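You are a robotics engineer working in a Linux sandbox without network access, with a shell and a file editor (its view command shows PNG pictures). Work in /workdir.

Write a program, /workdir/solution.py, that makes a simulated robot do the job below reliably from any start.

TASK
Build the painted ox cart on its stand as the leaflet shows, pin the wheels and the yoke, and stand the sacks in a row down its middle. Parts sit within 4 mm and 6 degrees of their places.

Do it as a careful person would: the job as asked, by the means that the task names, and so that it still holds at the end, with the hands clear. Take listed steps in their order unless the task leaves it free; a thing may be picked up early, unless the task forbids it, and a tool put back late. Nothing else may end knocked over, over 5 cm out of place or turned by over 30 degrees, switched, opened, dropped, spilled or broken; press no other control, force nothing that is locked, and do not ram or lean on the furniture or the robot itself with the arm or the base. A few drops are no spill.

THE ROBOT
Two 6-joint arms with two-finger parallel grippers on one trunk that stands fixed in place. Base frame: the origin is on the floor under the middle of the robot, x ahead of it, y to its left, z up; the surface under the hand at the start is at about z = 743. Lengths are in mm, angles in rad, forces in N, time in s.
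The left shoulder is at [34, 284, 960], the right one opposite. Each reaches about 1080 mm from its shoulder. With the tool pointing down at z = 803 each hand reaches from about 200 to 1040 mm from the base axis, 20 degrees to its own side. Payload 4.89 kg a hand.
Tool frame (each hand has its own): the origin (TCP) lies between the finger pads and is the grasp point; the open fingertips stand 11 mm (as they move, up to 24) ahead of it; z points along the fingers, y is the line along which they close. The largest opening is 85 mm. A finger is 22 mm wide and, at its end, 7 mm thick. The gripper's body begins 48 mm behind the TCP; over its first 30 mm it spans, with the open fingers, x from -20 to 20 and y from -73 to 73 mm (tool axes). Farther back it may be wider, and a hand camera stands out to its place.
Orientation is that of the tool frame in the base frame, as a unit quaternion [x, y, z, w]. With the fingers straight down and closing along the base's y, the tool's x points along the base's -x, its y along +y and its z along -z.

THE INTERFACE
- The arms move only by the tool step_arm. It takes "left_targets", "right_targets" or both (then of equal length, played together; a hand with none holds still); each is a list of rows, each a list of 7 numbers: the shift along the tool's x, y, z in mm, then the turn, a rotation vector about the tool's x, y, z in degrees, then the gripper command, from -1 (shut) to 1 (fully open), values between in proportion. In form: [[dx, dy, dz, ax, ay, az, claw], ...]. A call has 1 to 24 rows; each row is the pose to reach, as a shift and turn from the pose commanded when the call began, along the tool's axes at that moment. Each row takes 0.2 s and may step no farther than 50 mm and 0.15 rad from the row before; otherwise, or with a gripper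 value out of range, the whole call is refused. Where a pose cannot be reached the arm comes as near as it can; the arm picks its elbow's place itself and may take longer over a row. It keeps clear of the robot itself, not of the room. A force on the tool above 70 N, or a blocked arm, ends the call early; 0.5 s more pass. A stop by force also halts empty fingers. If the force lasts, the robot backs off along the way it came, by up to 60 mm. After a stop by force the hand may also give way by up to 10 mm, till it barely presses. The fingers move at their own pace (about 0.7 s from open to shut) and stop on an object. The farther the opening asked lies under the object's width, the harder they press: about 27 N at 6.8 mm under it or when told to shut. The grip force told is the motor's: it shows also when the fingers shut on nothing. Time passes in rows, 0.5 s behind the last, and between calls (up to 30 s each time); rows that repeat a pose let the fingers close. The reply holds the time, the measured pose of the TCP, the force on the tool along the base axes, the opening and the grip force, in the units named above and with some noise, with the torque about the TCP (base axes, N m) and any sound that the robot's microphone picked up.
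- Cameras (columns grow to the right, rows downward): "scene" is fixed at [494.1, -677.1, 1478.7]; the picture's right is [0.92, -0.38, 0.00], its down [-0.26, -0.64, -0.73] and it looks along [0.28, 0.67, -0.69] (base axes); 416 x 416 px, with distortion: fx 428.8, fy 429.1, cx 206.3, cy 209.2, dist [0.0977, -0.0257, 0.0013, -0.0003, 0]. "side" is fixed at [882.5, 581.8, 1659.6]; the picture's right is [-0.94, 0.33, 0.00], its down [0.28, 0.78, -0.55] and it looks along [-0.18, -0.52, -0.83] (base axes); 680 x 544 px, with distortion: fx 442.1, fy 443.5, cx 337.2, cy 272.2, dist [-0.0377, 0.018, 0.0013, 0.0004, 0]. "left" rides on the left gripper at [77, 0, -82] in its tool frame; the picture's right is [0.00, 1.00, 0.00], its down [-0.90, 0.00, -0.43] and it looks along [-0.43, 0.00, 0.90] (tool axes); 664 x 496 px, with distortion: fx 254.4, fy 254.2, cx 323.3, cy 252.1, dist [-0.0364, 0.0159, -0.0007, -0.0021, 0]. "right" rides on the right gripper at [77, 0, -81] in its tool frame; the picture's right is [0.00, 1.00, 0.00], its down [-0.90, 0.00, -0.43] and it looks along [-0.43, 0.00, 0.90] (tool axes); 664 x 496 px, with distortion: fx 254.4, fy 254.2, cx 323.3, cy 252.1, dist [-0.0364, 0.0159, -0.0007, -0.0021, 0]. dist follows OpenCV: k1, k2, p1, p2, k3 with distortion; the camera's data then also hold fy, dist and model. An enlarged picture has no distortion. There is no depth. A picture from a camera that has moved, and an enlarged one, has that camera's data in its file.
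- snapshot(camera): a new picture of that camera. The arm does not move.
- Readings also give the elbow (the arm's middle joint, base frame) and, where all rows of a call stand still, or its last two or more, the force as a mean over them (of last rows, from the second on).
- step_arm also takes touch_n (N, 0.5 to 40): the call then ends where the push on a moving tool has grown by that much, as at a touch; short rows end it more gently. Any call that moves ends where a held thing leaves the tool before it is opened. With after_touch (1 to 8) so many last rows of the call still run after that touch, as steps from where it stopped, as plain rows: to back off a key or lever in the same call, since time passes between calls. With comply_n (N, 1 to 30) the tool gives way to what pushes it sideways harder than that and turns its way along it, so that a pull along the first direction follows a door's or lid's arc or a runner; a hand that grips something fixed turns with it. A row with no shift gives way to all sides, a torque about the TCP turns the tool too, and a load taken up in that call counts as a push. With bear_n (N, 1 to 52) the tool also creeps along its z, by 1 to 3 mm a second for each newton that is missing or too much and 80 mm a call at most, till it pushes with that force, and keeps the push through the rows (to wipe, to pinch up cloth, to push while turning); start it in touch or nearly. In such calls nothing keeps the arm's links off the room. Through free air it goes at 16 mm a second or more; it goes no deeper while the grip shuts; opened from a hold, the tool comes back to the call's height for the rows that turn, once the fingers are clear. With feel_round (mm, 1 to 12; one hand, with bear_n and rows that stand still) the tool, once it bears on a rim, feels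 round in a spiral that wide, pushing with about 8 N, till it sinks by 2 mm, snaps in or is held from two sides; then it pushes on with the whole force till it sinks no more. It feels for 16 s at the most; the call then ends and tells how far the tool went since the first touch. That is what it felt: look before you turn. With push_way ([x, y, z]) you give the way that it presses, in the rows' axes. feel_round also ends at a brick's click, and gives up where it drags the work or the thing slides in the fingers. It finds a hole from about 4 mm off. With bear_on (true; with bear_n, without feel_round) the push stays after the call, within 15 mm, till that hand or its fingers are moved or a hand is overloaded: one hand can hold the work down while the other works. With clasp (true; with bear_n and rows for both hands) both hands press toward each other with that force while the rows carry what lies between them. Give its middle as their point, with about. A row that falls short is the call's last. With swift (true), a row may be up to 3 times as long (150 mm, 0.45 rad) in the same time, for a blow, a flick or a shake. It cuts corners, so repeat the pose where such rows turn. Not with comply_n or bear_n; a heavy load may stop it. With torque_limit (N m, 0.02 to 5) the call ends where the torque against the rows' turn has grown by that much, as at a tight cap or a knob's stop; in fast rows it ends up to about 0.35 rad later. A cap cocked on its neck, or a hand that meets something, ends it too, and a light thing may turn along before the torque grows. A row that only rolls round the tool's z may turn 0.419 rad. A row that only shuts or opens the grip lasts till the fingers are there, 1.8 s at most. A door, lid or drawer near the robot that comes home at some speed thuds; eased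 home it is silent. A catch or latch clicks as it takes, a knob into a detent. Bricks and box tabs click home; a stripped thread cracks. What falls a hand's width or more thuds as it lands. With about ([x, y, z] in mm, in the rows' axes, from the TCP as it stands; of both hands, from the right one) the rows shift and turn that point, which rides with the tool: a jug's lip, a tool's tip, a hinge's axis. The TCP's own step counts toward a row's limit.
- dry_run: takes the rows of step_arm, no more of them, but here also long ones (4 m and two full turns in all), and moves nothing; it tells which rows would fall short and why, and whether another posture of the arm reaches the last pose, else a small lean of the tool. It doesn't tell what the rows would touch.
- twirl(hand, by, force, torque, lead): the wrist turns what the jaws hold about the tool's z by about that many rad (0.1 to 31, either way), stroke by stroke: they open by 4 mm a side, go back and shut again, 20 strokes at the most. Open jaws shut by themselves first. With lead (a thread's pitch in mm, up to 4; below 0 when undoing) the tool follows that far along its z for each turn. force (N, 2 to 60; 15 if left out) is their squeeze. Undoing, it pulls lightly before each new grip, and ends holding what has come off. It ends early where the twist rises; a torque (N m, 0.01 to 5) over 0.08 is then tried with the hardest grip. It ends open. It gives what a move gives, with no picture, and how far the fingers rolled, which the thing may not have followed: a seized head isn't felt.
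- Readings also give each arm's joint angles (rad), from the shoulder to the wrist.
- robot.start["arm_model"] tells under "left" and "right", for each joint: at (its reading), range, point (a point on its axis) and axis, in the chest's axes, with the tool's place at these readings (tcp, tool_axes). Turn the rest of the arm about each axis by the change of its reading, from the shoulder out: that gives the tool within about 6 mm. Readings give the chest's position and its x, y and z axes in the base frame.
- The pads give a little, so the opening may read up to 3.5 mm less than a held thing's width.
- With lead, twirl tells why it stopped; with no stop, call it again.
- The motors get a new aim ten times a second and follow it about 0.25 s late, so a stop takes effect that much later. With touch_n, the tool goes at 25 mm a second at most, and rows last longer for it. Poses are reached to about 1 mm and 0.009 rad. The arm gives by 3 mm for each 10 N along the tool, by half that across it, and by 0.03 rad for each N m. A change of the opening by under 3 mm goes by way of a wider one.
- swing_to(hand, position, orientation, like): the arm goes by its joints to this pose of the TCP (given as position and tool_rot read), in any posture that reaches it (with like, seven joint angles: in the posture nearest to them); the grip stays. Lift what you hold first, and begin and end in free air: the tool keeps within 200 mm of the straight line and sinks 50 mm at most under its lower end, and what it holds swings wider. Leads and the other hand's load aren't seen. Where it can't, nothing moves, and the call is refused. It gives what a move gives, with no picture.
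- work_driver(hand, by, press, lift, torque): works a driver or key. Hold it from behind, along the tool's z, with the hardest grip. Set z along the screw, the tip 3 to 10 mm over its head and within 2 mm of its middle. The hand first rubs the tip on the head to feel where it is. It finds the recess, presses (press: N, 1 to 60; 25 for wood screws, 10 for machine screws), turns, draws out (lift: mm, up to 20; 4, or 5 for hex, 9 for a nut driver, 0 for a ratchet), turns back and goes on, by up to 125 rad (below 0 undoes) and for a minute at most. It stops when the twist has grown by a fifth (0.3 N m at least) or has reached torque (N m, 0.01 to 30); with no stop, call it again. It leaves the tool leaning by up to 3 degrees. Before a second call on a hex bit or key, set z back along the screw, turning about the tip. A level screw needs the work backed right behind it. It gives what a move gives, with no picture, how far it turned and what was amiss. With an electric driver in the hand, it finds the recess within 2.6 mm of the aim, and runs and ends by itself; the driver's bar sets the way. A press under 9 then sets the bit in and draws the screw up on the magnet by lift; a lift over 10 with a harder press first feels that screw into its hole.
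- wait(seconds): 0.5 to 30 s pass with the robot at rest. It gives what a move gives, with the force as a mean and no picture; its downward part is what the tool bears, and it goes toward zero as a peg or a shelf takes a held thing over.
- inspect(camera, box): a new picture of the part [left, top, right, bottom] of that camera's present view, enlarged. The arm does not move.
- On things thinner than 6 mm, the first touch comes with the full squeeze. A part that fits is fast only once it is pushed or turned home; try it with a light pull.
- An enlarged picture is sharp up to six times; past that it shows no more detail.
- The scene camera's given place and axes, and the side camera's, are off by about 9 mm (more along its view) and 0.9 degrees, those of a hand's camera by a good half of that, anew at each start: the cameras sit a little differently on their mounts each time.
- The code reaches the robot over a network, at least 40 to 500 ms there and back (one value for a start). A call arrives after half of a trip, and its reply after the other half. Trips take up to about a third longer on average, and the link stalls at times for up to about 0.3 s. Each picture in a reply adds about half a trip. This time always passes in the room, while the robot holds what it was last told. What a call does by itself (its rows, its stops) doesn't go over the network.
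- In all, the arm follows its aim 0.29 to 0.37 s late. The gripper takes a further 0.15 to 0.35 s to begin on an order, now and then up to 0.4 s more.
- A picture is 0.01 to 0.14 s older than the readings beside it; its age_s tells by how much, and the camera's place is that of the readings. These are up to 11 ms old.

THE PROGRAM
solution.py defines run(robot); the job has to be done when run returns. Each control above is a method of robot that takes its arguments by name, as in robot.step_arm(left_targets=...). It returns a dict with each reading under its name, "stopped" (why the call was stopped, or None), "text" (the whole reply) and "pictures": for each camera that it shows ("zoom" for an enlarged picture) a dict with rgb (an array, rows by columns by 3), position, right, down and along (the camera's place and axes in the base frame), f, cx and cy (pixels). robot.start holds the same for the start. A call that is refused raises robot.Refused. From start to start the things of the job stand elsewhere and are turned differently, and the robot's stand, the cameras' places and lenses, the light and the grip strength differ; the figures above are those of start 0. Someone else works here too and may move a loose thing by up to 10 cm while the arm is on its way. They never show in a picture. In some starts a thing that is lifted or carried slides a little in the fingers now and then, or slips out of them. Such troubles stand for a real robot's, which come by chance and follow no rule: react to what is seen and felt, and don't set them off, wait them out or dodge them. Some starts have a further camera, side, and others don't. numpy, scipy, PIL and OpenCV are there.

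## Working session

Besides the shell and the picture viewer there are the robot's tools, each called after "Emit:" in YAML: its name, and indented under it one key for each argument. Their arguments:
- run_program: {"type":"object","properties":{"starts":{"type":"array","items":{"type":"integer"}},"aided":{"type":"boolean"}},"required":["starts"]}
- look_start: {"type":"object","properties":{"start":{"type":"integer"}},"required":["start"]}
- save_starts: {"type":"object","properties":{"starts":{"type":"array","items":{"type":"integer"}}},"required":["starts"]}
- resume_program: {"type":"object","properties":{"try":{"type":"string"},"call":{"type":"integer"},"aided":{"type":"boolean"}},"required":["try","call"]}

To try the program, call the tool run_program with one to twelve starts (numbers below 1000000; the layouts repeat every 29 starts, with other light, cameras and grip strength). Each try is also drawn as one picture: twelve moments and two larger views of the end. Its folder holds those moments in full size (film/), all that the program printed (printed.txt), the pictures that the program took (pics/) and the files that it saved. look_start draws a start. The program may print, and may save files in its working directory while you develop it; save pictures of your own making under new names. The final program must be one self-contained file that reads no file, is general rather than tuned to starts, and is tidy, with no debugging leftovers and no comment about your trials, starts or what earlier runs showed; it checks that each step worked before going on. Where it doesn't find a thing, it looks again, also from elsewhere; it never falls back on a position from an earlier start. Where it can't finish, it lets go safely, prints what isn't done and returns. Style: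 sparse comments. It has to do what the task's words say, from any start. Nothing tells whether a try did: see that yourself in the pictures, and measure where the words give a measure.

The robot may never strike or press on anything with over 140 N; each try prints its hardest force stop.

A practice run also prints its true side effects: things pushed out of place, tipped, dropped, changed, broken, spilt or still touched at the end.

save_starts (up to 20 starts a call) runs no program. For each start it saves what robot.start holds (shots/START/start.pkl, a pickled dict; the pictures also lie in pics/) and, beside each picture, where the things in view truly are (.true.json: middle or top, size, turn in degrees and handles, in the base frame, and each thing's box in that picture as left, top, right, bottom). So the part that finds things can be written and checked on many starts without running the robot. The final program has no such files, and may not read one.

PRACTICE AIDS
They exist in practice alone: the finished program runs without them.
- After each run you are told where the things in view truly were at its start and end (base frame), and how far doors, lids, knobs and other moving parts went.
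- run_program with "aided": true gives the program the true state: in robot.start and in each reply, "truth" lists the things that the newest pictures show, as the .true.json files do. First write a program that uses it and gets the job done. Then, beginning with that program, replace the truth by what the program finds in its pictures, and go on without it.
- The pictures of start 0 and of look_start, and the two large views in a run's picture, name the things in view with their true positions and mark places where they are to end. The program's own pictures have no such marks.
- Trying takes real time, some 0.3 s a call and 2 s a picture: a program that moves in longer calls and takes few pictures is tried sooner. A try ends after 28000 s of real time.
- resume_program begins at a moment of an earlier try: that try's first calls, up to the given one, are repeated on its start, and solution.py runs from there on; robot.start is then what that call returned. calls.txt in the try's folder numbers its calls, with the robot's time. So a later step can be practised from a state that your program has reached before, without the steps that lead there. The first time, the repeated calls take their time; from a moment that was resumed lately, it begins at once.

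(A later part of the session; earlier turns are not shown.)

```bash
cd /workdir; cat src/g_cell.py
```

```text
# ---------------------------------------------------------------- looking round

COARSE, FINE = (24, 16, 10, 6, 4), (4, 2, 1, 0.5, 0.3)
SHOVED, SLIDING = (15, 15, 0.01, 0.01, 0.01, 5), (2, 2, 0.01, 0.01, 0.01, 0.5)


def tool_down(p, yaw=0.0, pitch=0.0):
    return pose(p) @ turn('z', yaw) @ turn('y', 180 - pitch)


def looking(eye, target, roll):
    """The tool's pose when its camera has the target in view, clear of the fingers."""
    z = unit(target - eye)
    down = unit(UP - z * z[2])
    return pose(eye, np.c_[np.cross(down, z), down, z]) @ turn('z', roll) @ turn('x', -12) @ inv(NOMINAL_MOUNT)


def strain(q):
    """A cost for postures near full stretch or near a joint's end."""
    return 4 * max(0.75 - q[2], 0) + 3 * np.maximum(0.3 - np.minimum(q - JOINT_LOW, JOINT_HIGH - q), 0).sum()


class Cell:
    """The arms, the things on the table, and the means to see and get round them."""

    def __init__(self, robot):
        self.robot = robot
        self.arms = [Arm(robot, name) for name in HANDS]
        self.things, self.stand, self.seats = [], None, []
        self.chance, self.variety, self.missed = np.random.default_rng(0), 0.0, collections.Counter()
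        self.unseen = [block(480, 1300, -900, 900, TABLE, TABLE + 160), block(960, 1300, -500, 500, TABLE, TABLE + 320)]

    def other(self, arm):
        return self.arms[arm is self.arms[0]]

    def room(self, arm=None, without=()):
        """What is in the way; with an arm given, the other arm too."""
        fixed = [t for t in self.things if t not in without and t.parent not in self.arms]
        other = arm and self.other(arm)
        return Room([TABLE_BLOCK, *self.unseen, *(b for t in fixed for b in t.blocks())], other and other.balls(other.q))

    def way_to(self, arm, goal):
        """A clear way for the arm; the other one is sent off if that helps and it holds nothing."""
        stops, other = arm.route(self.room(arm), goal), self.other(arm)
        if stops is None and not other.held and self.park(other):
            stops = arm.route(self.room(arm), goal)
        return stops

    def go(self, arm, goal):
        stops = self.way_to(arm, goal)
        if stops is None:
            raise Mishap(f'no clear way for the {arm.name} arm')
        arm.follow(stops)
        if apart(arm.at, goal)[0] > 10:
            raise Mishap(f'the {arm.name} arm fell short')

    def park(self, arm):
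        home = tool_down((520, 500 * arm.side, 1060), 0, 10)
        stops = apart(arm.at, home)[0] > 20 and arm.route(self.room(arm), home)
        if stops:
            arm.follow(stops)
        return bool(stops)

    def make_way(self, arm, poses):
        """Sends the other arm off if it is near where this one is to work."""
        other = self.other(arm)
        qs = [q for q in map(arm.joints, poses) if q is not None]
        if any(gap_between(arm.balls(q), other.balls(other.q)) < 35 for q in qs):
            if not (self.park(other) or self.park(arm) and self.park(other)):
                raise Mishap(f'the {other.name} arm is in the way')

    def look(self, arm, P=None, margin=12.0):
        """A picture from the arm's camera, enlarged to the points P."""
        if P is None:
            picture = self.robot.snapshot(camera=arm.name)['pictures'][arm.name]
        else:
            lens = self.robot.start['pictures'][arm.name]
            size = np.array(lens['rgb'].shape[1::-1])
            local = apply(inv(arm.at @ NOMINAL_MOUNT @ arm.camera.error), P)
            depth = np.maximum(local[:, 2:], 30)
            uv = lens['f'] * local[:, :2] / depth + (lens['cx'], lens['cy'])
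            pad = lens['f'] * margin / depth
            low, high = np.clip((uv - pad).min(0), 0, size), np.clip((uv + pad).max(0), 0, size)
            extent = size * np.clip(((high - low) / size).max(), 1 / 6, 1)
            corner = np.clip((low + high - extent) / 2, 0, size - extent)
            box = [int(k) for k in (*corner, *(corner + extent))]
            picture = self.robot.inspect(camera=arm.name, box=box)['pictures']['zoom']
        view = View(picture, arm.camera)
        view.blockers = [solid for each in self.arms for solid in each.solids()]
        return view

    def viewpoints(self, arm, P, without=(), across=(), beside=None, ranges=(230, 310)):
        """Tool poses (cost, pose) that show the points P well and from another side than the eyes across."""
        centre, q_now, other = P.mean(0), arm.q, self.other(arm)
        options = []
        for azimuth, height, far in itertools.product(range(0, 360, 20), (20, 35, 50, 65, 80), ranges):
            ray = (turn('z', azimuth) @ turn('y', -height))[:3, 0]
            cost = far / 150 + sum(4 * (ray @ unit(eye - centre)) ** 2 for eye in across) + (not across) * (80 - height) / 30
            cost += self.variety * self.chance.random()
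            for roll in (0, 90, 180, 270):
                T = looking(centre + far * ray, centre, roll)
                q = arm.joints(T)
                if q is not None:
                    options.append((cost + strain(q) + 0.15 * np.abs(q - q_now).sum(), tuple(centre + far * ray), T))
        room = self.room(arm if other.held else None)
        solids = [(t.kind.mesh, t.at) for t in self.things if t not in without]
        if beside is not None:
            room.balls = np.concatenate([other.balls(other.joints(T, 1.0)) for T in beside])
            solids += other.solids()
        hidden = functools.lru_cache(None)(lambda eye: 1 - in_sight(np.array(eye), P, solids).mean())
        best = []
        for cost, eye, T in sorted(options, key=by_cost):
            if len(best) >= 4 and cost > best[3][0]:
                break
            balls = arm.balls(arm.joints(T))
            if lowest(balls) > HEADROOM and room.clearance(balls) > 22:
                best = sorted(best + [(cost + 9 * hidden(eye), T)], key=by_cost)
        return best[:4]

    def view_from(self, arms, P, **wishes):
        """Takes one of the arms to where it sees the points P; gives that arm, or None."""
        options = [(cost, arm, T) for arm in arms for cost, T in self.viewpoints(arm, P, **wishes)]
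        for _, arm, T in sorted(options, key=by_cost):
            stops = self.way_to(arm, T)
            if stops:
                arm.follow(stops)
                return arm
        return None

    def views_of(self, P, count=2, margin=12.0, without=(), ranges=(230, 310), earlier=()):
        """So many more pictures of the points P, from different sides."""
        views = list(earlier)
        for _ in range(count):
            free = [arm for arm in self.arms if not arm.held]
            arm = self.view_from(free, P, without=without, across=[v.pose[:3, 3] for v in views], ranges=ranges)
            if arm:
                if not in_sight((arm.at @ NOMINAL_MOUNT)[:3, 3], P, self.other(arm).solids()).all():
                    self.park(self.other(arm))
                views.append(self.look(arm, P, margin))
        return views

    def sweep(self, again=0):
        """Pictures of the whole table; each further sweep takes them from other places."""
        views = []
        dx, dy = ((0, 0), (-60, -70), (40, 80))[again % 3]
        for arm in self.arms:
            self.park(self.other(arm))
            for x, y, yaw, pitch in ((640, 130, 0, 10), (790, 130, -150, -5), (800, 330, -90, 0), (620, 450, 0, 10)):
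                T = tool_down((x + dx, (y + dy) * arm.side, 1050), yaw * arm.side, pitch)
                stops = arm.route(self.room(arm), T)
                if stops:
                    arm.follow(stops)
                    views.append(self.look(arm))
        return views

    def fit(self, views, things, unknowns, reaches=FINE):
        return fit(views, things, unknowns, [t for t in self.things if t not in things], reaches)

    def riders(self, thing):
        return [t for t in self.things if t.parent is thing]

    def balance(self, views):
        """Takes each camera's colour cast from the grey of the table."""
        grid = fill([block(560, 950, -500, 500, TABLE, TABLE)], 12)
        for arm in self.arms:
            rgb = np.concatenate([sample(v.rgb, v.project(grid)[None])[0][v.sees(grid)] for v in views if v.camera is arm.camera])
            rgb = rgb[rgb.mean(1) > 40]
            rgb /= rgb.mean(1, keepdims=True)
            white = np.ones(3)
            for within in (0.25, 0.12, 0.06, 0.04):
                white = np.median(rgb[np.abs(rgb - white).max(1) < within], 0)
            arm.camera.white = white.astype(np.float32)

    def find_large(self, views, members, low, high):
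        """The last of the members, with the others on it, if the first lies in the box; else None."""
        tried = []
        for _, T in Evidence(views, self.things).places(members, low, high)[:5]:
            thing = Thing(members[-1][0], T)
            group = [thing] + [Thing(k, local, thing) for k, local in members[:-1]]
            tried.append((np.mean(self.fit(views, group, [thing.play(SHOVED)], COARSE)), group))
        support, group = max(tried, key=by_cost, default=(0, None))
        return group if support > 0.42 else None

    def find_leaflet(self, views):
        poses = np.array([shift(x, y, TABLE) @ turn('z', yaw) for x in range(860, 1160, 12)
                          for y in range(-360, 361, 15) for yaw in range(-15, 16, 5)])
        leaflet = Thing(LEAFLET, poses[Evidence(views, self.things).score([(LEAFLET, SAME)], poses).argmax()])
        support, = self.fit(views, [leaflet], [leaflet.play(SHOVED)], COARSE)
        return [leaflet] if support > 0.42 else None

    def find_furniture(self, views):
        """Finds the stand, the racks and the leaflet, and from them how the cameras sit on the hands."""
        self.things = []
        level = lambda y0, y1, z0, z1: ((WORK_LOW[0], y0, TABLE + z0), (WORK_HIGH[0], y1, TABLE + z1))
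        for find in (lambda: self.find_large(views, [(STAND, SAME)], *level(-400, 400, 90, 130)),
                     lambda: self.find_large(views, rack_load(1) + [(RACK, SAME)], *level(0, 660, 35, 75)),
                     lambda: self.find_large(views, rack_load(-1) + [(RACK, SAME)], *level(-660, 0, 35, 75)),
                     lambda: self.find_leaflet(views)):
            group = find()
            if group is None:
                return False
            self.things += group
        self.stand = self.things[0]
        for arm in self.arms:
            arm.camera.error = arm.camera.offset = arm.bias = SAME
        unknowns = [t.play((6, 6, 0.2, 0.02, 0.02, 2) if t.parent is None else (0.6, 0.6, 0.2, 0.3, 0.3, 0.5)) for t in self.things]
        unknowns += [slack(arm.camera, 'error', (4, 4, 8, 0.6, 0.6, 0.6)) for arm in self.arms]
        unknowns.append(slack(self.arms[1].camera, 'offset', (1, 1, 1, 0.02, 0.02, 0.02)))
        support = self.fit(views, self.things, unknowns, (10, 6, 4, 2, 1.5))
        self.arms[1].bias = self.arms[1].camera.offset
        return min(s for s, t in zip(support, self.things) if t.kind in (STAND, RACK)) > 0.6

    def levels(self, p):
        """Heights of the flat tops at or beside a point."""
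        tops = {TABLE}
        for thing in self.things:
            for T, half, _ in thing.blocks() if thing.kind in (STAND, RACK) else ():
                if half[:2].min() > 30 and np.all(np.abs(apply(inv(T), p)[:2]) < half[:2] + 8):
                    tops.add(T[2, 3] + half[2])
        return tops

    def judge(self, kind, T, flat, traces):
        """Fits a part from the pose T on; gives how good the match is, and the part."""
        part = Thing(kind, T)
        spread = (4, 4, 0.6, 0.8, 0.8, 8) if flat else (4, 4, 4, 8, 8, 8)
        support, = self.fit([traces.views[k] for k in traces.chosen], [part], [part.play(spread)], (6, 4, 2.5, 1.5, 1, 0.7))
        match = traces.score(part.at[None])[0]
        solid = [TABLE_BLOCK, *(b for t in self.things for b in t.blocks())]
        gap = depth_in(solid, apply(part.at, kind.mesh.edges[:, 0])).min()
        amiss = max(gap - 2.5, 0) + max(-gap - 2, 0) * (not any(kind.apart(home.at, part.at)[0] < 8 for home in self.homes(kind)))
        note('  judge', flat, support, match, amiss, apply(part.at, kind.mesh.middle), part.at[:3, 2]) if VERBOSE else 0  #dev
        return (support + 0.7 * match + 0.06 * flat - min(0.03 * amiss, 0.3)) * np.clip(match / 0.12, 0, 1), part

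    def homes(self, kind):
        """The slots and seats that are made for this kind."""
        racks = [t for t in self.things if t.kind is RACK]
        slots = [Thing(k, T, rack) for rack, side in zip(racks, (1, -1)) for k, T in rack_load(side) + PIN_HOLES]
        return [home for home in slots + self.seats if home.kind is kind]

    def search(self, kind, views, low, high, count=1, least=0.55, guess=None):
        """Up to count parts of a kind, not yet known, with their centres in the box; the likeliest first."""
        everything, found = Traces(views, self.things, kind), []
        solid = [TABLE_BLOCK, *(b for t in self.things for b in t.blocks())]
        seeds = [p for p in peaks(everything.level, kind, low, high, 30) if -10 < depth_in(solid, p[None])[0] < kind.radius + 10]
        for seed in seeds[:count + 3] + ([guess.centre] if guess else []):
            if any(np.linalg.norm(seed - part.centre) < kind.radius / 2 for _, part in found):
                continue
            traces = everything.best_views(seed)
            guesses = [t.at for t in [guess, *self.homes(kind)] if t and np.linalg.norm(t.centre - seed) < kind.radius]
            options = traces.poses_near(seed, solid, self.levels(seed), guesses)
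            tried = [self.judge(kind, T, flat, traces) for score, T, flat in options if score > max(0.08, 0.7 * options[0][0])]
            tried += [self.judge(kind, T, False, traces) for T in guesses]
            quality, part = min(tried, key=by_gain, default=(0, None))
            if quality > 0.3:
                tried += [self.judge(kind, part.at @ twin, False, traces) for twin in kind.twins]
                quality, part = min(tried, key=by_gain)
            note('seed', kind.name, seed, sorted([t[0] for t in tried])[::-1][:4])  #dev
            if quality > least:
                part.local = kind.squared(part.local)
                found.append((quality, part))
        parts = []
        for _, part in sorted(found, key=by_gain):
            if all(depth_in(p.blocks(), apply(part.at, kind.body)).min() > -1 for p in parts):
                parts.append(part)
        return parts[:count]

    def survey(self):
        views = []
        for again in range(3):
            views += self.sweep(again)
            self.balance(views)
            if self.stand is None or self.unseen:
                if not self.find_furniture(views):
                    continue
                self.unseen = []
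            for kind, count in ((YOKE, 1), (SACK, 3), (PIN, 3)):
                missing = count - sum(t.kind is kind for t in self.things)
                if missing:
                    self.things += self.search(kind, views, WORK_LOW, WORK_HIGH, missing)
            if sum(t.kind in (YOKE, SACK, PIN) for t in self.things) == 7:
                return
```

```bash
cd /workdir; cat src/h_plan.py
```

```text
# ---------------------------------------------------------------- choosing grasps

BACK, HOVER, RISE = 65.0, 3.5, 30.0
GAPS = (6.0, 3.5, 2.0)
SET_DOWN, HAND_OVER, AIMLESS = 5.0, 10.0, 45.0
Stance = collections.namedtuple('Stance', 'cost spin gap drop')
Plan = collections.namedtuple('Plan', 'cost arm grasp take direct')
Meeting = collections.namedtuple('Meeting', 'cost place grasp stance')
Step = collections.namedtuple('Step', 'cost seat meeting')
NO_STANCE = Stance(np.inf, SAME, 0, 0)
NO_PLAN = Plan(np.inf, None, None, NO_STANCE, False)
NO_MEETING = Meeting(np.inf, None, None, NO_STANCE)
NO_STEP = Step(np.inf, None, None)


def way_out(seat):
    """The way in which a part leaves its seat, and how far it goes till it is free."""
    if seat.parent is None:
        return UP, 0.0
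    if seat.parent.kind is STAND:
        return seat.at[:3, 2], seat.kind.travel
    return UP, max(0.0, -apply(seat.local, seat.kind.mesh.tris)[..., 2].min())


def approach(T):
    return [T @ shift(z=-d) for d in (0, 12, 30, BACK)]


def passage(arm, room, poses, width, limit):
    """The cost of tight gaps and awkward postures at these tool poses; endless if over the limit."""
    cost = 0.0
    for T in poses:
        q = arm.joints(T)
        gap = 0 if q is None else room.clearance(arm.balls(q, width, NO_LOAD))
        cost += np.inf if gap < 0.2 else 1 / (gap + 0.5) + strain(q) / 8
        if cost >= limit:
            return np.inf
    return cost


def best_stance(arm, room, hold, width, seat, drops=(0,)):
    """How best to have the tool at hold, in the frame of a part that is at seat, and to get there and away."""
    out, travel = way_out(seat)
    hover = out * (travel + HOVER)
    options = []
    for spin, drop in itertools.product(seat.kind.same, drops):
        T = moved(seat.at, out * drop) @ spin @ hold
        q = arm.joints(T) if T[2, 2] < 0.2 and abs(T[2, 1]) < 0.93 else None
        if q is not None:
            options.append((strain(q) + 4 * abs(T[2, 1]) + drop / 3 + 0.1 * abs(q[5]), spin, drop, T))
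    best, fitting = NO_STANCE, 0
    for cost, spin, drop, T in sorted(options, key=by_cost):
        if cost >= best.cost or fitting >= 4:
            break
        way = [moved(T, k * (hover - out * drop)) for k in (0, 0.5, 1)]
        cost += passage(arm, room, way + [arm.raised(way[-1], RISE)], width, best.cost - cost)
        fitting += np.isfinite(best.cost) and np.isfinite(cost)
        for gap in GAPS:
            total = cost + (GAPS[0] - gap) / 3
            if total < best.cost:
                total += passage(arm, room, approach(T), width + 2 * gap, best.cost - total)
                best = min(best, Stance(total, spin, gap, drop), key=by_cost)
    return best


def hands_gap(giving, giving_span, taking, taking_span):
    """The least gap between two hands while one comes to a part and the other leaves it."""
    a, b = (hand_balls(round(span + 2 * GAPS[0])) for span in (giving_span, taking_span))
    gap = np.inf
    for A, B in [(giving, T) for T in approach(taking)] + [(T, taking) for T in approach(giving)[1:]]:
        gap = min(gap, gap_between(carry(A, a), carry(B, b)))
        if gap < 0:
            break
    return gap


class Planner:
    """Plans the moves of one part while nothing else moves."""

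    def __init__(self, cell, part):
        self.cell, self.part, self.kind = cell, part, part.kind
        self.room = cell.room(without=[part])
        self.take, self.put, self.move, self.meeting = map(functools.lru_cache(None), (self.take, self.put, self.move, self.meeting))

    def take(self, arm, grasp, lie):
        stance = best_stance(arm, self.room, grasp.T, grasp.span, lie)
        return stance._replace(cost=stance.cost + 4 * self.cell.missed[arm, grasp])

    def put(self, arm, grasp, seat):
        if seat.parent and not grasp.mounts:
            return NO_STANCE
        return best_stance(arm, self.room, grasp.settled, grasp.span, seat, self.kind.drops if seat.parent else (0,))

    def move(self, lie, seat):
        """The best way to take the part from where it lies to a seat in one grasp."""
        best = NO_PLAN
        for grasp, arm in itertools.product(self.kind.grasps, self.cell.arms):
            if grasp.cost < best.cost and grasp.mounts:
                take = self.take(arm, grasp, lie)
                if grasp.cost + take.cost < best.cost:
                    best = min(best, Plan(grasp.cost + take.cost + self.put(arm, grasp, seat).cost, arm, grasp, take, True), key=by_cost)
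        return best

    def places(self):
        """Points on the table with room for the part, the roomiest first."""
        things = [t for t in self.cell.things if t is not self.part]
        edge = max(t.at[0, 3] for t in things if t.kind is LEAFLET)
        P = fill([block(edge - 420, edge - 160, -560, 560, TABLE, TABLE)], 20)
        free = depth_in([b for t in things for b in t.blocks()], P + 14 * UP) - self.kind.radius
        rank = np.where(free > 6, np.minimum(free, 70) - 0.08 * np.abs(P[:, 1]), -np.inf)
        places = []
        while len(places) < 8 and np.isfinite(rank.max()):
            places.append(P[rank.argmax()])
            rank[np.linalg.norm(P - places[-1], axis=1) < 90] = -np.inf
        return places

    def spots(self):
        """The ways to lay the part on those places."""
        spots = []
        for p, rest, yaw in itertools.product(self.places, self.kind.rests, turns(8)):
            spots.append(Thing(self.kind, moved(yaw @ rest, p - apply(yaw @ rest, self.kind.mesh.middle) * (1, 1, 0))))
        return spots

    def set_down(self, arm, grasp, seat, limit):
        """The best spot for the held part, from which it can go on to the seat."""
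        best = Step(limit, None, None)
        if limit > SET_DOWN + 4:
            spots = sorted(((SET_DOWN + self.put(arm, grasp, spot).cost + self.cell.variety * self.cell.chance.random(), spot)
                            for spot in self.spots), key=by_cost)
            for cost, spot in spots[:24]:
                if cost + 3 < best.cost:
                    best = min(best, Step(cost + min(self.move(spot, seat).cost, AIMLESS), spot, None), key=by_cost)
        return best

    def meeting_place(self, giver, giving, taking, spans):
        """The best (cost, pose) of the part in the air for the two tool poses in its frame."""
        a, b = giving[:3, 2], taking[:3, 2]
        y = unit(b - a) * giver.side
        z = unit(np.cross(np.cross(y, -a - b + 0.01 * giving[:3, 0]), y))
        frame = inv(pose((giving + taking)[:3, 3] / 2, np.c_[np.cross(y, z), y, z]))
        arms, options = (giver, self.cell.other(giver)), []
        for pitch, yaw, roll in itertools.product((0, -40, -80, 40, 90, -130, 180), (0, 35, -35), (0, 25, -25)):
            for k, (p, height) in enumerate(itertools.product(self.places[:3], (170, 260))):
                place = pose(p + height * UP) @ turn('z', yaw) @ turn('x', roll) @ turn('y', pitch) @ frame
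                qs = [arm.joints(place @ T) for arm, T in zip(arms, (giving, taking))]
                if all(q is not None for q in qs):
                    options.append((sum(map(strain, qs)) + 0.15 * k + (abs(pitch) + abs(yaw) + abs(roll)) / 100, place, qs))
        for cost, place, qs in sorted(options, key=by_cost)[:25]:
            balls = [arm.balls(q, span, NO_LOAD) for arm, q, span in zip(arms, qs, spans)]
            links = sum(map(len, Arm.LINKS))
            if min(gap_between(balls[0][:links], balls[1]), gap_between(balls[1][:links], balls[0])) > 40:
                tight = sum(passage(arm, self.room, approach(place @ T), span, 1) for arm, T, span in zip(arms, (giving, taking), spans))
                if np.isfinite(tight) and min(map(self.room.clearance, balls)) > 20:
                    return cost + tight, place
        return np.inf, None

    def meeting(self, giver, given, grasp):
        """How the other hand can take the part over with this grasp."""
        options = []
        for spin in self.kind.same[::3 if self.kind.round else 1]:
            taking = spin @ grasp.T
            if angle(given.settled[:3, 2], taking[:3, 2]) > 55:
                gap = hands_gap(given.settled, given.span, taking, grasp.span)
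                if gap > 4:
                    options.append((12 / min(gap, 20), spin, taking))
        for tight, spin, taking in sorted(options, key=by_cost)[:2]:
            cost, place = self.meeting_place(giver, given.settled, taking, (given.span, grasp.span))
            if place is not None:
                return Meeting(tight + cost, place, grasp, Stance(0, spin, GAPS[0], 0))
        return NO_MEETING

    def onward(self, arm, grasp, seat, limit=np.inf, passes=2, mount=True):
        """The best next step with the held part: into the seat, onto the table or into the other hand."""
        best = Step(limit, None, None)
        if mount:
            best = min(best, Step(grasp.cost + 2 * self.put(arm, grasp, seat).cost, seat, None), key=by_cost)
        best = min(best, self.set_down(arm, grasp, seat, best.cost), key=by_cost)
        taker = self.cell.other(arm)
        for left, other in itertools.product(range(passes), self.kind.grasps):
            cost = HAND_OVER + other.cost
            if other.mounts and cost + left * HAND_OVER + 3 < best.cost:
                cost += 2 * self.put(taker, other, seat).cost + other.cost if left == 0 else 0
                meeting = self.meeting(arm, grasp, other) if cost < best.cost else NO_MEETING
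                cost += meeting.cost
                if left and cost < best.cost:
                    cost += self.onward(taker, other, seat, best.cost - cost, left).cost
                best = min(best, Step(cost, None, meeting), key=by_cost)
        return best if best.cost < limit else NO_STEP

    def detour(self, seat, limit):
        """The best first grasp for a way to the seat on which the part is grasped anew."""
        takes = sorted(((grasp.cost + self.take(arm, grasp, self.part).cost + self.cell.variety * self.cell.chance.random(), arm, grasp)
                        for grasp, arm in itertools.product(self.kind.grasps, self.cell.arms)), key=by_cost)
        best = NO_PLAN._replace(cost=limit)
        for passes, (cost, arm, grasp) in itertools.product((0, 1, 2), takes[:14]):
            if cost + passes * (HAND_OVER + 5) < best.cost:
                step = self.onward(arm, grasp, seat, best.cost - cost, passes, mount=False)
                best = min(best, Plan(cost + step.cost, arm, grasp, self.take(arm, grasp, self.part), False), key=by_cost)
        return best

    def touches(self):
        """Poses (cost, arm, pose) in which the shut fingertips rest on top of the part."""
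        blocks, tips = self.part.blocks(), hand_balls(0)
        P = self.cell.chance.permutation(fill(blocks, 8, 5))[:14]
        for _ in range(60):
            P = P + 1.5 * UP * (depth_in(blocks, P) < 0)[:, None]
        options = []
        for p, (tilt, azimuths), roll in itertools.product(P, ((0, 1), (30, 8), (55, 8)), turns(4)):
            for yaw, arm in itertools.product(turns(azimuths), self.cell.arms):
                T = pose(p) @ yaw @ turn('y', 180 - tilt) @ roll @ shift(z=-finger_reach(0))
                T = moved(T, (p[2] - lowest(carry(T, tips))) * UP)
                cost = passage(arm, self.room, [T] + approach(moved(T, 8 * UP))[2:], 0, 1.0)
                if np.isfinite(cost) and Room(blocks).clearance(carry(moved(T, 8 * UP), tips)) > 2:
                    options.append((cost + tilt / 60 + np.linalg.norm(p - self.part.centre) / 40, arm, T))
        return sorted(options, key=by_cost)

    def dragging(self):
        """The arm, its pose and the way to draw the part into the open, or None."""
        skin = carry(self.part.at, np.insert(fill(self.kind.blocks, 9, 2.5), 3, 0, axis=1))
        tight, ways = min(self.room.clearance(skin), 1) - 0.5, []
        for yaw, far in itertools.product(turns(12), (25, 50, 85)):
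            way = far * yaw[:3, 0]
            end = self.part.centre + way
            if end[0] > WORK_LOW[0] + 50 and all(self.room.clearance(carry(pose(k * way), skin)) > tight for k in (0.2, 0.4, 0.7, 1)):
                free = self.room.clearance(chain(end + 70 * UP, end + 170 * UP, 50, 20))
                ways.append((0.1 * far + 0.3 * max(np.hypot(*end[:2]) - 820, 0) - free + 3 * self.cell.variety * self.cell.chance.random(), way))
        for (_, way), (_, arm, T) in itertools.product(sorted(ways, key=by_cost)[:12], self.touches()[:60]):
            poses = [moved(T, k * way) for k in (0.3, 0.6, 1)] + approach(moved(T, way + 8 * UP))[2:]
            if np.isfinite(passage(arm, self.room, poses, 0, 1.5)):
                return arm, T, way
        return None


def share_out(planners, seats):
    """The planner of that part for the first seat which leaves the easiest parts for the other seats."""
    cost = lambda order: sum(min(planner.move(planner.part, seat).cost, 40 - k) for k, (planner, seat) in enumerate(zip(order, seats)))
    return min(itertools.permutations(planners, min(len(planners), len(seats))), key=cost)[0]
```

```bash
cd /workdir; cat src/i_build.py
```

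```text
# ---------------------------------------------------------------- handling the parts

IN_HAND = (3, 0.8, 3, 1.2, 5, 1.2)
IN_SLOT = (0.7, 0.7, 0.2, 1, 1, 2)
ON_TABLE = (4, 4, 0.3, 0.5, 0.5, 6)
IN_SEAT = (0.3, 0.3, 0.1, 0.4, 0.4, 1.5)
LEANING = (2, 2, 0.7, 1.5, 1.5, 3)
ANY_WAY = (3, 3, 3, 4, 4, 4)
SEEN = 0.42


def spun_like(kind, T, model):
    """T, turned as the kind allows to be most like the model."""
    if not kind.round:
        return min((T @ S for S in kind.same), key=lambda option: apart(option, model)[1])
    R = T[:3, :3].T @ model[:3, :3]
    return T @ turn('z', np.degrees(np.arctan2(R[1, 0] - R[0, 1], R[0, 0] + R[1, 1])))


def bounds(thing):
    return apply(thing.at, thing.kind.corners)


def lies_flat(part):
    return any(angle(part.at[2, :3], rest[2, :3]) < 4 for rest in part.kind.rests) or part.kind.round and abs(part.at[2, 2]) < 0.07


def pad_middle(arm):
    return (finger_reach(arm.grasp.width) - 8) * UP


def mouths(seat):
    """Where the part's feet enter its seat."""
    out, travel = way_out(seat)
    return apply(seat.at, seat.kind.feet) + out * travel


def rims(seat):
    ring = np.c_[circle(12, 6), np.full(6, 2.0)] @ seat.at[:3, :3].T
    return (mouths(seat)[:, None] + ring).reshape(-1, 3)


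class Hands(Cell):
    """Takes parts and puts them into their seats."""

    def __init__(self, robot):
        super().__init__(robot)
        self.doubts = []

    def seat_of(self, part):
        """The seat in which the part sits, if any."""
        for seat in self.seats:
            if seat.kind is part.kind and part.parent is self.stand:
                off, turned = part.kind.apart(part.at, seat.at)
                if off < 3.2 and turned < (12 if part.kind is PIN else 5):
                    return seat
        return None

    def doubt(self, thing, why):
        if thing not in self.doubts:
            self.doubts.append(thing)
        return Mishap(why)

    def sight(self, arm, part):
        """Measures a part that lies before the open hand."""
        views, holder = [self.look(arm, bounds(part), 25)], part.parent
        before = part.at
        if holder:
            self.fit(views, [holder, *self.riders(holder)], [holder.play((3, 3, 0.01, 0.01, 0.01, 1))], (6, 3, 1.5))
        spread = SLIDING if part is self.stand else IN_SLOT if holder else ON_TABLE if lies_flat(part) else LEANING
        tried, start = [], part.local
        for k, spin in enumerate(turns(4 if part.kind is STAKE else 1)):
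            part.local = start @ spin
            support, = self.fit(views, [part], [part.play(spread)], FINE[1:] if holder else (6, *FINE))
            tried.append((support + 0.04 * (k == 0), part.local))
        support, part.local = max(tried, key=by_cost)
        note('sight', part.kind.name, [t[0] for t in tried], untwist(inv(before) @ part.at))  #dev
        if support < SEEN:
            part.local = start
            raise self.doubt(part, f'the {part.kind.name} is not where it was')
        if part.kind.apart(before, part.at)[1] > 25:
            raise self.doubt(part, f'the {part.kind.name} is turned another way')

    def find_in_hand(self, arm, views, watchers):
        """Measures how the held part lies in the fingers, between which it may have slid or turned."""
        part, pads = arm.held, pose(pad_middle(arm))
        tried = []
        for (x, z), a in itertools.product(((0, 0), (0, 8), (8, 0), (-8, 0)), (0, 15, -15, 35, -35)):
            part.local = pads @ shift(x, 0, z) @ turn('y', a) @ inv(pads) @ arm.hold
            unknowns = [part.play(IN_HAND, apply(inv(part.local), pads[:3, 3]))] + [each.play() for each in watchers[1:]]
            support, = self.fit(views, [part], unknowns, (7, *FINE))
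            tried.append((support + 0.08 * (not tried), part.local))
            if tried[0][0] > 0.76:
                break
        support, local = max(tried, key=by_cost)
        note('in hand', len(tried), support, untwist(local @ arm.grasp.settled))  #dev
        part.local = spun_like(part.kind, local, arm.hold) if support > SEEN else arm.hold
        return support > SEEN

    def keep_hold(self, arm):
        """Takes the measured lie of the held part as the one to go by, if it has slid; true if so."""
        slid = np.any(np.array(arm.held.kind.apart(arm.hold, arm.held.local)) > (2.5, 4))
        if slid:
            arm.hold = arm.held.local
        return slid

    def come_to(self, part, arm, grasp, stance):
        """Brings the open hand before a part that lies, and gives the pose in which to grip it."""
        seat = part.at @ stance.spin
        grip = seat @ grasp.T
        self.make_way(arm, [grip, grip @ shift(z=-BACK), arm.raised(grip, 60)])
        arm.opening = min(grasp.span + 2 * stance.gap, OPEN)
        self.go(arm, grip @ shift(z=-BACK))
        self.sight(arm, part)
        return spun_like(part.kind, part.at, seat) @ grasp.T

    def seize(self, part, arm, grasp, grip):
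        """Closes the open hand on a part."""
        opening = arm.opening
        try:
            arm.line(grip @ shift(z=-48))
            if arm.run([grip @ shift(z=-d) for d in (42, 36, 30, 24, 18, 13, 9, 6, 4, 2, 1, 0)], comply_n=30, touch_n=5):
                note('touch on the way in', untwist(inv(grip) @ arm.at), arm.force)  #dev
                if apart(arm.at, grip)[0] > 3:
                    raise self.doubt(part, f'the hand met something on its way to the {part.kind.name}')
                arm.line(moved(arm.at, 1.5 * UP))
            arm.grip(0)
            note('grip', arm.width, untwist(inv(grip) @ arm.at), arm.force)  #dev
            if not max(grasp.width - 5, 2) < arm.width < grasp.span + 2.5:
                raise self.doubt(part, f'the grip on the {part.kind.name} is wrong')
        except Mishap:
            self.missed[arm, grasp] += 1
            self.release(arm, opening)
            raise

    def release(self, arm, opening):
        arm.grip(min(opening, OPEN))
        arm.line(arm.at @ shift(z=-BACK))

    def pick(self, part, plan):
        arm, grasp = plan.arm, plan.grasp
        grip = self.come_to(part, arm, grasp, plan.take)
        self.seize(part, arm, grasp, grip)
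        out, travel = way_out(part)
        hover = moved(arm.at, out * (travel + HOVER))
        lie, low = (part.local, part.parent), lowest(carry(part.at, part.kind.balls))
        arm.take_up(part, grasp, grip)
        sag = max(low - lowest(carry(part.at, part.kind.balls)), 0)
        if arm.line(hover, 5, touch_n=15) or arm.line(arm.raised(hover, RISE + sag), touch_n=15):
            (part.local, part.parent), arm.held = lie, None
            self.missed[arm, grasp] += 1
            arm.line(grip, 5, touch_n=5)
            self.release(arm, grasp.span + 2 * plan.take.gap)
            raise self.doubt(part, f'the {part.kind.name} is stuck')

    def drag(self, part, arm, touch, way):
        """Draws a part along its support, with the shut fingertips pressed on it."""
        above = moved(touch, 8 * UP)
        self.make_way(arm, [touch, moved(touch, way), above @ shift(z=-BACK)])
        arm.opening = 0
        self.go(arm, above @ shift(z=-BACK))
        self.doubts.append(part)
        try:
            if not arm.line(above, 5, touch_n=4):
                arm.line(moved(touch, -6 * UP), 1.5, touch_n=2)
                start = arm.at
                arm.line(moved(start, way), 4, bear_n=4, push_way=[float(k) for k in -start[2, :3]])
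                note('drag', way, (arm.at - start)[:3, 3], arm.force)  #dev
                part.hand_to(None)
                part.local = moved(part.local, way)
        finally:
            arm.line(moved(arm.at, (above - arm.at)[2, 3] * UP))
            self.release(arm, 0)

    def hand_over(self, giver, meeting):
        """Passes the held part to the other hand."""
        part, taker, grasp = giver.held, self.other(giver), meeting.grasp
        goal = meeting.place @ inv(part.local)
        self.make_way(giver, [goal])
        self.go(giver, goal)
        taker.opening = min(grasp.span + 2 * GAPS[0], OPEN)
        self.go(taker, part.at @ meeting.stance.spin @ grasp.T @ shift(z=-BACK))
        if not self.find_in_hand(giver, [self.look(arm, bounds(part), 25) for arm in (giver, taker)], [giver, taker]):
            raise Mishap(f'the {part.kind.name} is not seen in the hand')
        self.keep_hold(giver)
        grip = part.at @ meeting.stance.spin @ grasp.T
        if hands_gap(giver.at, giver.grasp.span, grip, grasp.span) < 2.5 or any(taker.joints(T) is None for T in approach(grip)):
            raise Mishap(f'the {part.kind.name} has turned in the hand')
        self.seize(part, taker, grasp, grip)
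        giver.held = None
        taker.take_up(part, grasp, grip)
        self.release(giver, giver.grasp.span + 2 * GAPS[0])
        self.park(giver)

    def guides(self, seat):
        """The parts on the cart that take the feet of the part for this seat, with their own seats."""
        return [(t, self.seat_of(t)) for t in self.riders(seat.parent)
                if self.seat_of(t) and depth_in(t.blocks(), mouths(seat)).min() < 1]

    def walls(self, seat):
        """The parts that hide the cart's bed round this seat, and so have to tell where the cart is."""
        return [t for t in self.riders(seat.parent) if seat.kind is SACK and t.kind in (STAKE, GATE, SIDE)]

    def gauge(self, arm, seat, watchers, reaches=FINE):
        """Measures the held part against its seat, in the pictures of these arms."""
        part, stand = arm.held, self.stand
        P = np.concatenate([bounds(part), rims(seat)])
        guides, walls = [guide for guide, _ in self.guides(seat)], self.walls(seat)
        views = [self.look(each, P, 55 if walls else 14) for each in watchers]
        before = {thing: thing.local for thing in [stand, *guides]}

        def measure():
            for thing, local in before.items():
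                thing.local = local
            unknowns = [part.play(IN_HAND, apply(inv(part.local), pad_middle(arm))), stand.play(SLIDING, apply(inv(stand.at), P.mean(0)))]
            unknowns += [each.play() for each in watchers] + [guide.play(IN_SEAT, np.zeros(3)) for guide in guides]
            return self.fit(views, [part, stand, *guides, *walls], unknowns, reaches)

        part.local = arm.hold
        support = measure()
        if support[0] < 0.68 and len(views) > 1:
            self.find_in_hand(arm, views, watchers)
            support = measure()
        part.local = spun_like(part.kind, part.local, arm.hold)
        note('gauge', len(views), support, 'in hand', untwist(part.local @ arm.grasp.T), 'holder', untwist(inv(before[stand]) @ stand.local)[[0, 1, 5]])  #dev
        if np.mean(sorted(support[1:])[-3:]) < SEEN:
            stand.local, part.local = before[stand], arm.hold
            raise self.doubt(stand, 'the stand is not where it was')
        if support[0] < SEEN:
            part.local = arm.hold
            raise Mishap(f'the {part.kind.name} is not seen in the hand')
        return self.keep_hold(arm)

    def entry(self, seat):
        """The seat's pose, shifted as its guides are."""
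        P, local = mouths(seat), []
        for guide, place in self.guides(seat):
            p = P[depth_in(guide.blocks(), P).argmin()]
            q = apply(guide.at @ inv(spun_like(guide.kind, place.at, guide.at)), p)
            local.append(apply(inv(seat.at), [p, q]))
        if not local:
            return seat.at
        p, q = np.array(local).swapaxes(0, 1)
        slope = np.diff(q[:, 1] - p[:, 1])[0] / np.diff(p[:, 0])[0] if len(p) == 2 else 0
        return seat.at @ shift(*(q - p).mean(0)[:2]) @ turn('z', np.degrees(slope))

    def hold_stance(self, arm, seat):
        stance = Planner(self, arm.held).put(arm, arm.present_grasp(), seat)
        if not np.isfinite(stance.cost):
            raise Mishap(f'the {seat.kind.name} cannot be put there as it is held')
        return stance

    def watch(self, arm, seat, path):
        """Brings the other arm to where it sees what this one's own camera can't tell."""
        P = rims(seat)
        eyes = [(path[1] @ NOMINAL_MOUNT)[:3, 3]]
        if len(seat.kind.feet) > 1:
            eyes = [P.mean(0) + 200 * seat.at[:3, k] for k in (0, 0, 2)]
        watcher = self.view_from([self.other(arm)], P, without=[arm.held], beside=path, across=eyes)
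        return [watcher] if watcher else []

    def lay(self, arm, spot):
        """Sets the held part down on the table, by feel."""
        part, stance = arm.held, self.hold_stance(arm, spot)
        goal = spot.at @ stance.spin @ inv(part.local)
        above = arm.raised(goal, RISE + part.kind.radius / 2)
        self.make_way(arm, [above, goal, goal @ shift(z=-BACK)])
        self.go(arm, above)
        if not arm.line(moved(goal, 10 * UP), 5, touch_n=4):
            arm.line(moved(goal, -3 * UP), 2, touch_n=4)
        self.let_loose(arm, arm.grasp.span + 2 * stance.gap)
        part.local = spot.at @ stance.spin

    def let_loose(self, arm, opening):
        part, arm.held = arm.held, None
        part.hand_to(None)
        self.doubts.append(part)
        self.release(arm, opening)

    def mount(self, arm, seat):
        """Slides the held part into its seat and lets go."""
        part = arm.held
        out, travel = way_out(seat)
        aim = lambda height, probe=SAME: moved(self.entry(seat), out * height) @ probe @ stance.spin @ inv(part.local)
        for _ in range(3):
            stance = self.hold_stance(arm, seat)
            path = [arm.raised(aim(travel + HOVER), RISE), aim(travel + HOVER), aim(0), aim(0) @ shift(z=-BACK)]
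            self.make_way(arm, path)
            self.go(arm, path[0])
            watchers = [arm] + self.watch(arm, seat, path)
            if not self.gauge(arm, seat, watchers, (7, *FINE)):
                break
        try:
            self.insert(arm, seat, aim, stance.drop, watchers)
        except Mishap:
            if arm.width > 2:
                height = (arm.at - aim(0))[:3, 3] @ out
                arm.line(moved(arm.at, out * max(travel + HOVER - height, 0)))
                arm.line(arm.raised(arm.at, RISE))
            raise
        arm.held = None
        part.local, part.parent = seat.local @ stance.spin, self.stand
        self.release(arm, arm.grasp.span + 2 * stance.gap)
        self.confirm(part, seat, watchers)

    def insert(self, arm, seat, aim, drop, watchers):
        part = arm.held
        out, travel = way_out(seat)
        lever, end = 2 * np.abs(part.kind.feet[:, 0]).max(), drop or -1.2
        left = lambda: (arm.at - aim(0))[:3, 3] @ out
        if arm.line(aim(travel + HOVER), 5, touch_n=5):
            raise Mishap(f'the {part.kind.name} met something on its way')
        for attempt in range(9):
            probe = SAME
            if attempt in (0, 1, 5):
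                self.gauge(arm, seat, watchers)
            else:
                x, a, b = self.chance.normal(size=3) * (0.35 + 0.05 * attempt)
                probe = shift(x, (a + b) / 2 if lever else a) @ turn('z', np.degrees((a - b) / lever) if lever else 0)
            hover = aim(travel + HOVER, probe)
            arm.line(hover, 3)
            arm.settle(hover, apply(part.local, part.kind.feet.mean(0)))
            start = arm.at
            off = untwist(inv(hover @ part.local) @ start @ part.local)  #dev
            slow = np.arange(travel + HOVER - 1, max(travel - 5, end), -1.0)
            heights = [*slow, *np.linspace(slow[-1], end, int((slow[-1] - end) / 4) + 2)[1:]]
            touched = arm.run([moved(start, out * (h - travel - HOVER)) for h in heights], comply_n=30, touch_n=4)
            note('insert', attempt, 'off', off, 'short', left(), touched, 'then', untwist(inv(aim(left()) @ part.local) @ part.at), arm.force, arm.torque)  #dev
            for _ in range(2):
                if left() > drop + 1.5 and (not touched or left() < travel - 6):
                    touched = arm.line(moved(arm.at, out * (end - left())), 2, touch_n=4, comply_n=2 if touched else 30)
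                    note('push', left(), touched, arm.force)  #dev
            if left() < drop + 1.5:
                return
            arm.line(moved(arm.at, out * (travel + HOVER - left())), 5)
        raise Mishap(f'the {part.kind.name} does not go in')

    def confirm(self, part, seat, watchers):
        """Looks whether the part has stayed where it was put."""
        stand, walls = self.stand, self.walls(seat)
        views = [self.look(each, bounds(part), 55 if walls else 22) for each in watchers]
        unknowns = [part.play(ANY_WAY), stand.play(SLIDING, apply(inv(stand.at), part.centre))]
        support = self.fit(views, [part, stand, *walls], unknowns + [each.play() for each in watchers])
        part.local = spun_like(part.kind, part.local, seat.local)
        note('confirm', support, untwist(inv(spun_like(part.kind, seat.local, part.local)) @ part.local))  #dev
        if min(support[0], max(support[1:])) < SEEN or not self.seat_of(part):
            raise self.doubt(part, f'the {part.kind.name} does not sit right')
```

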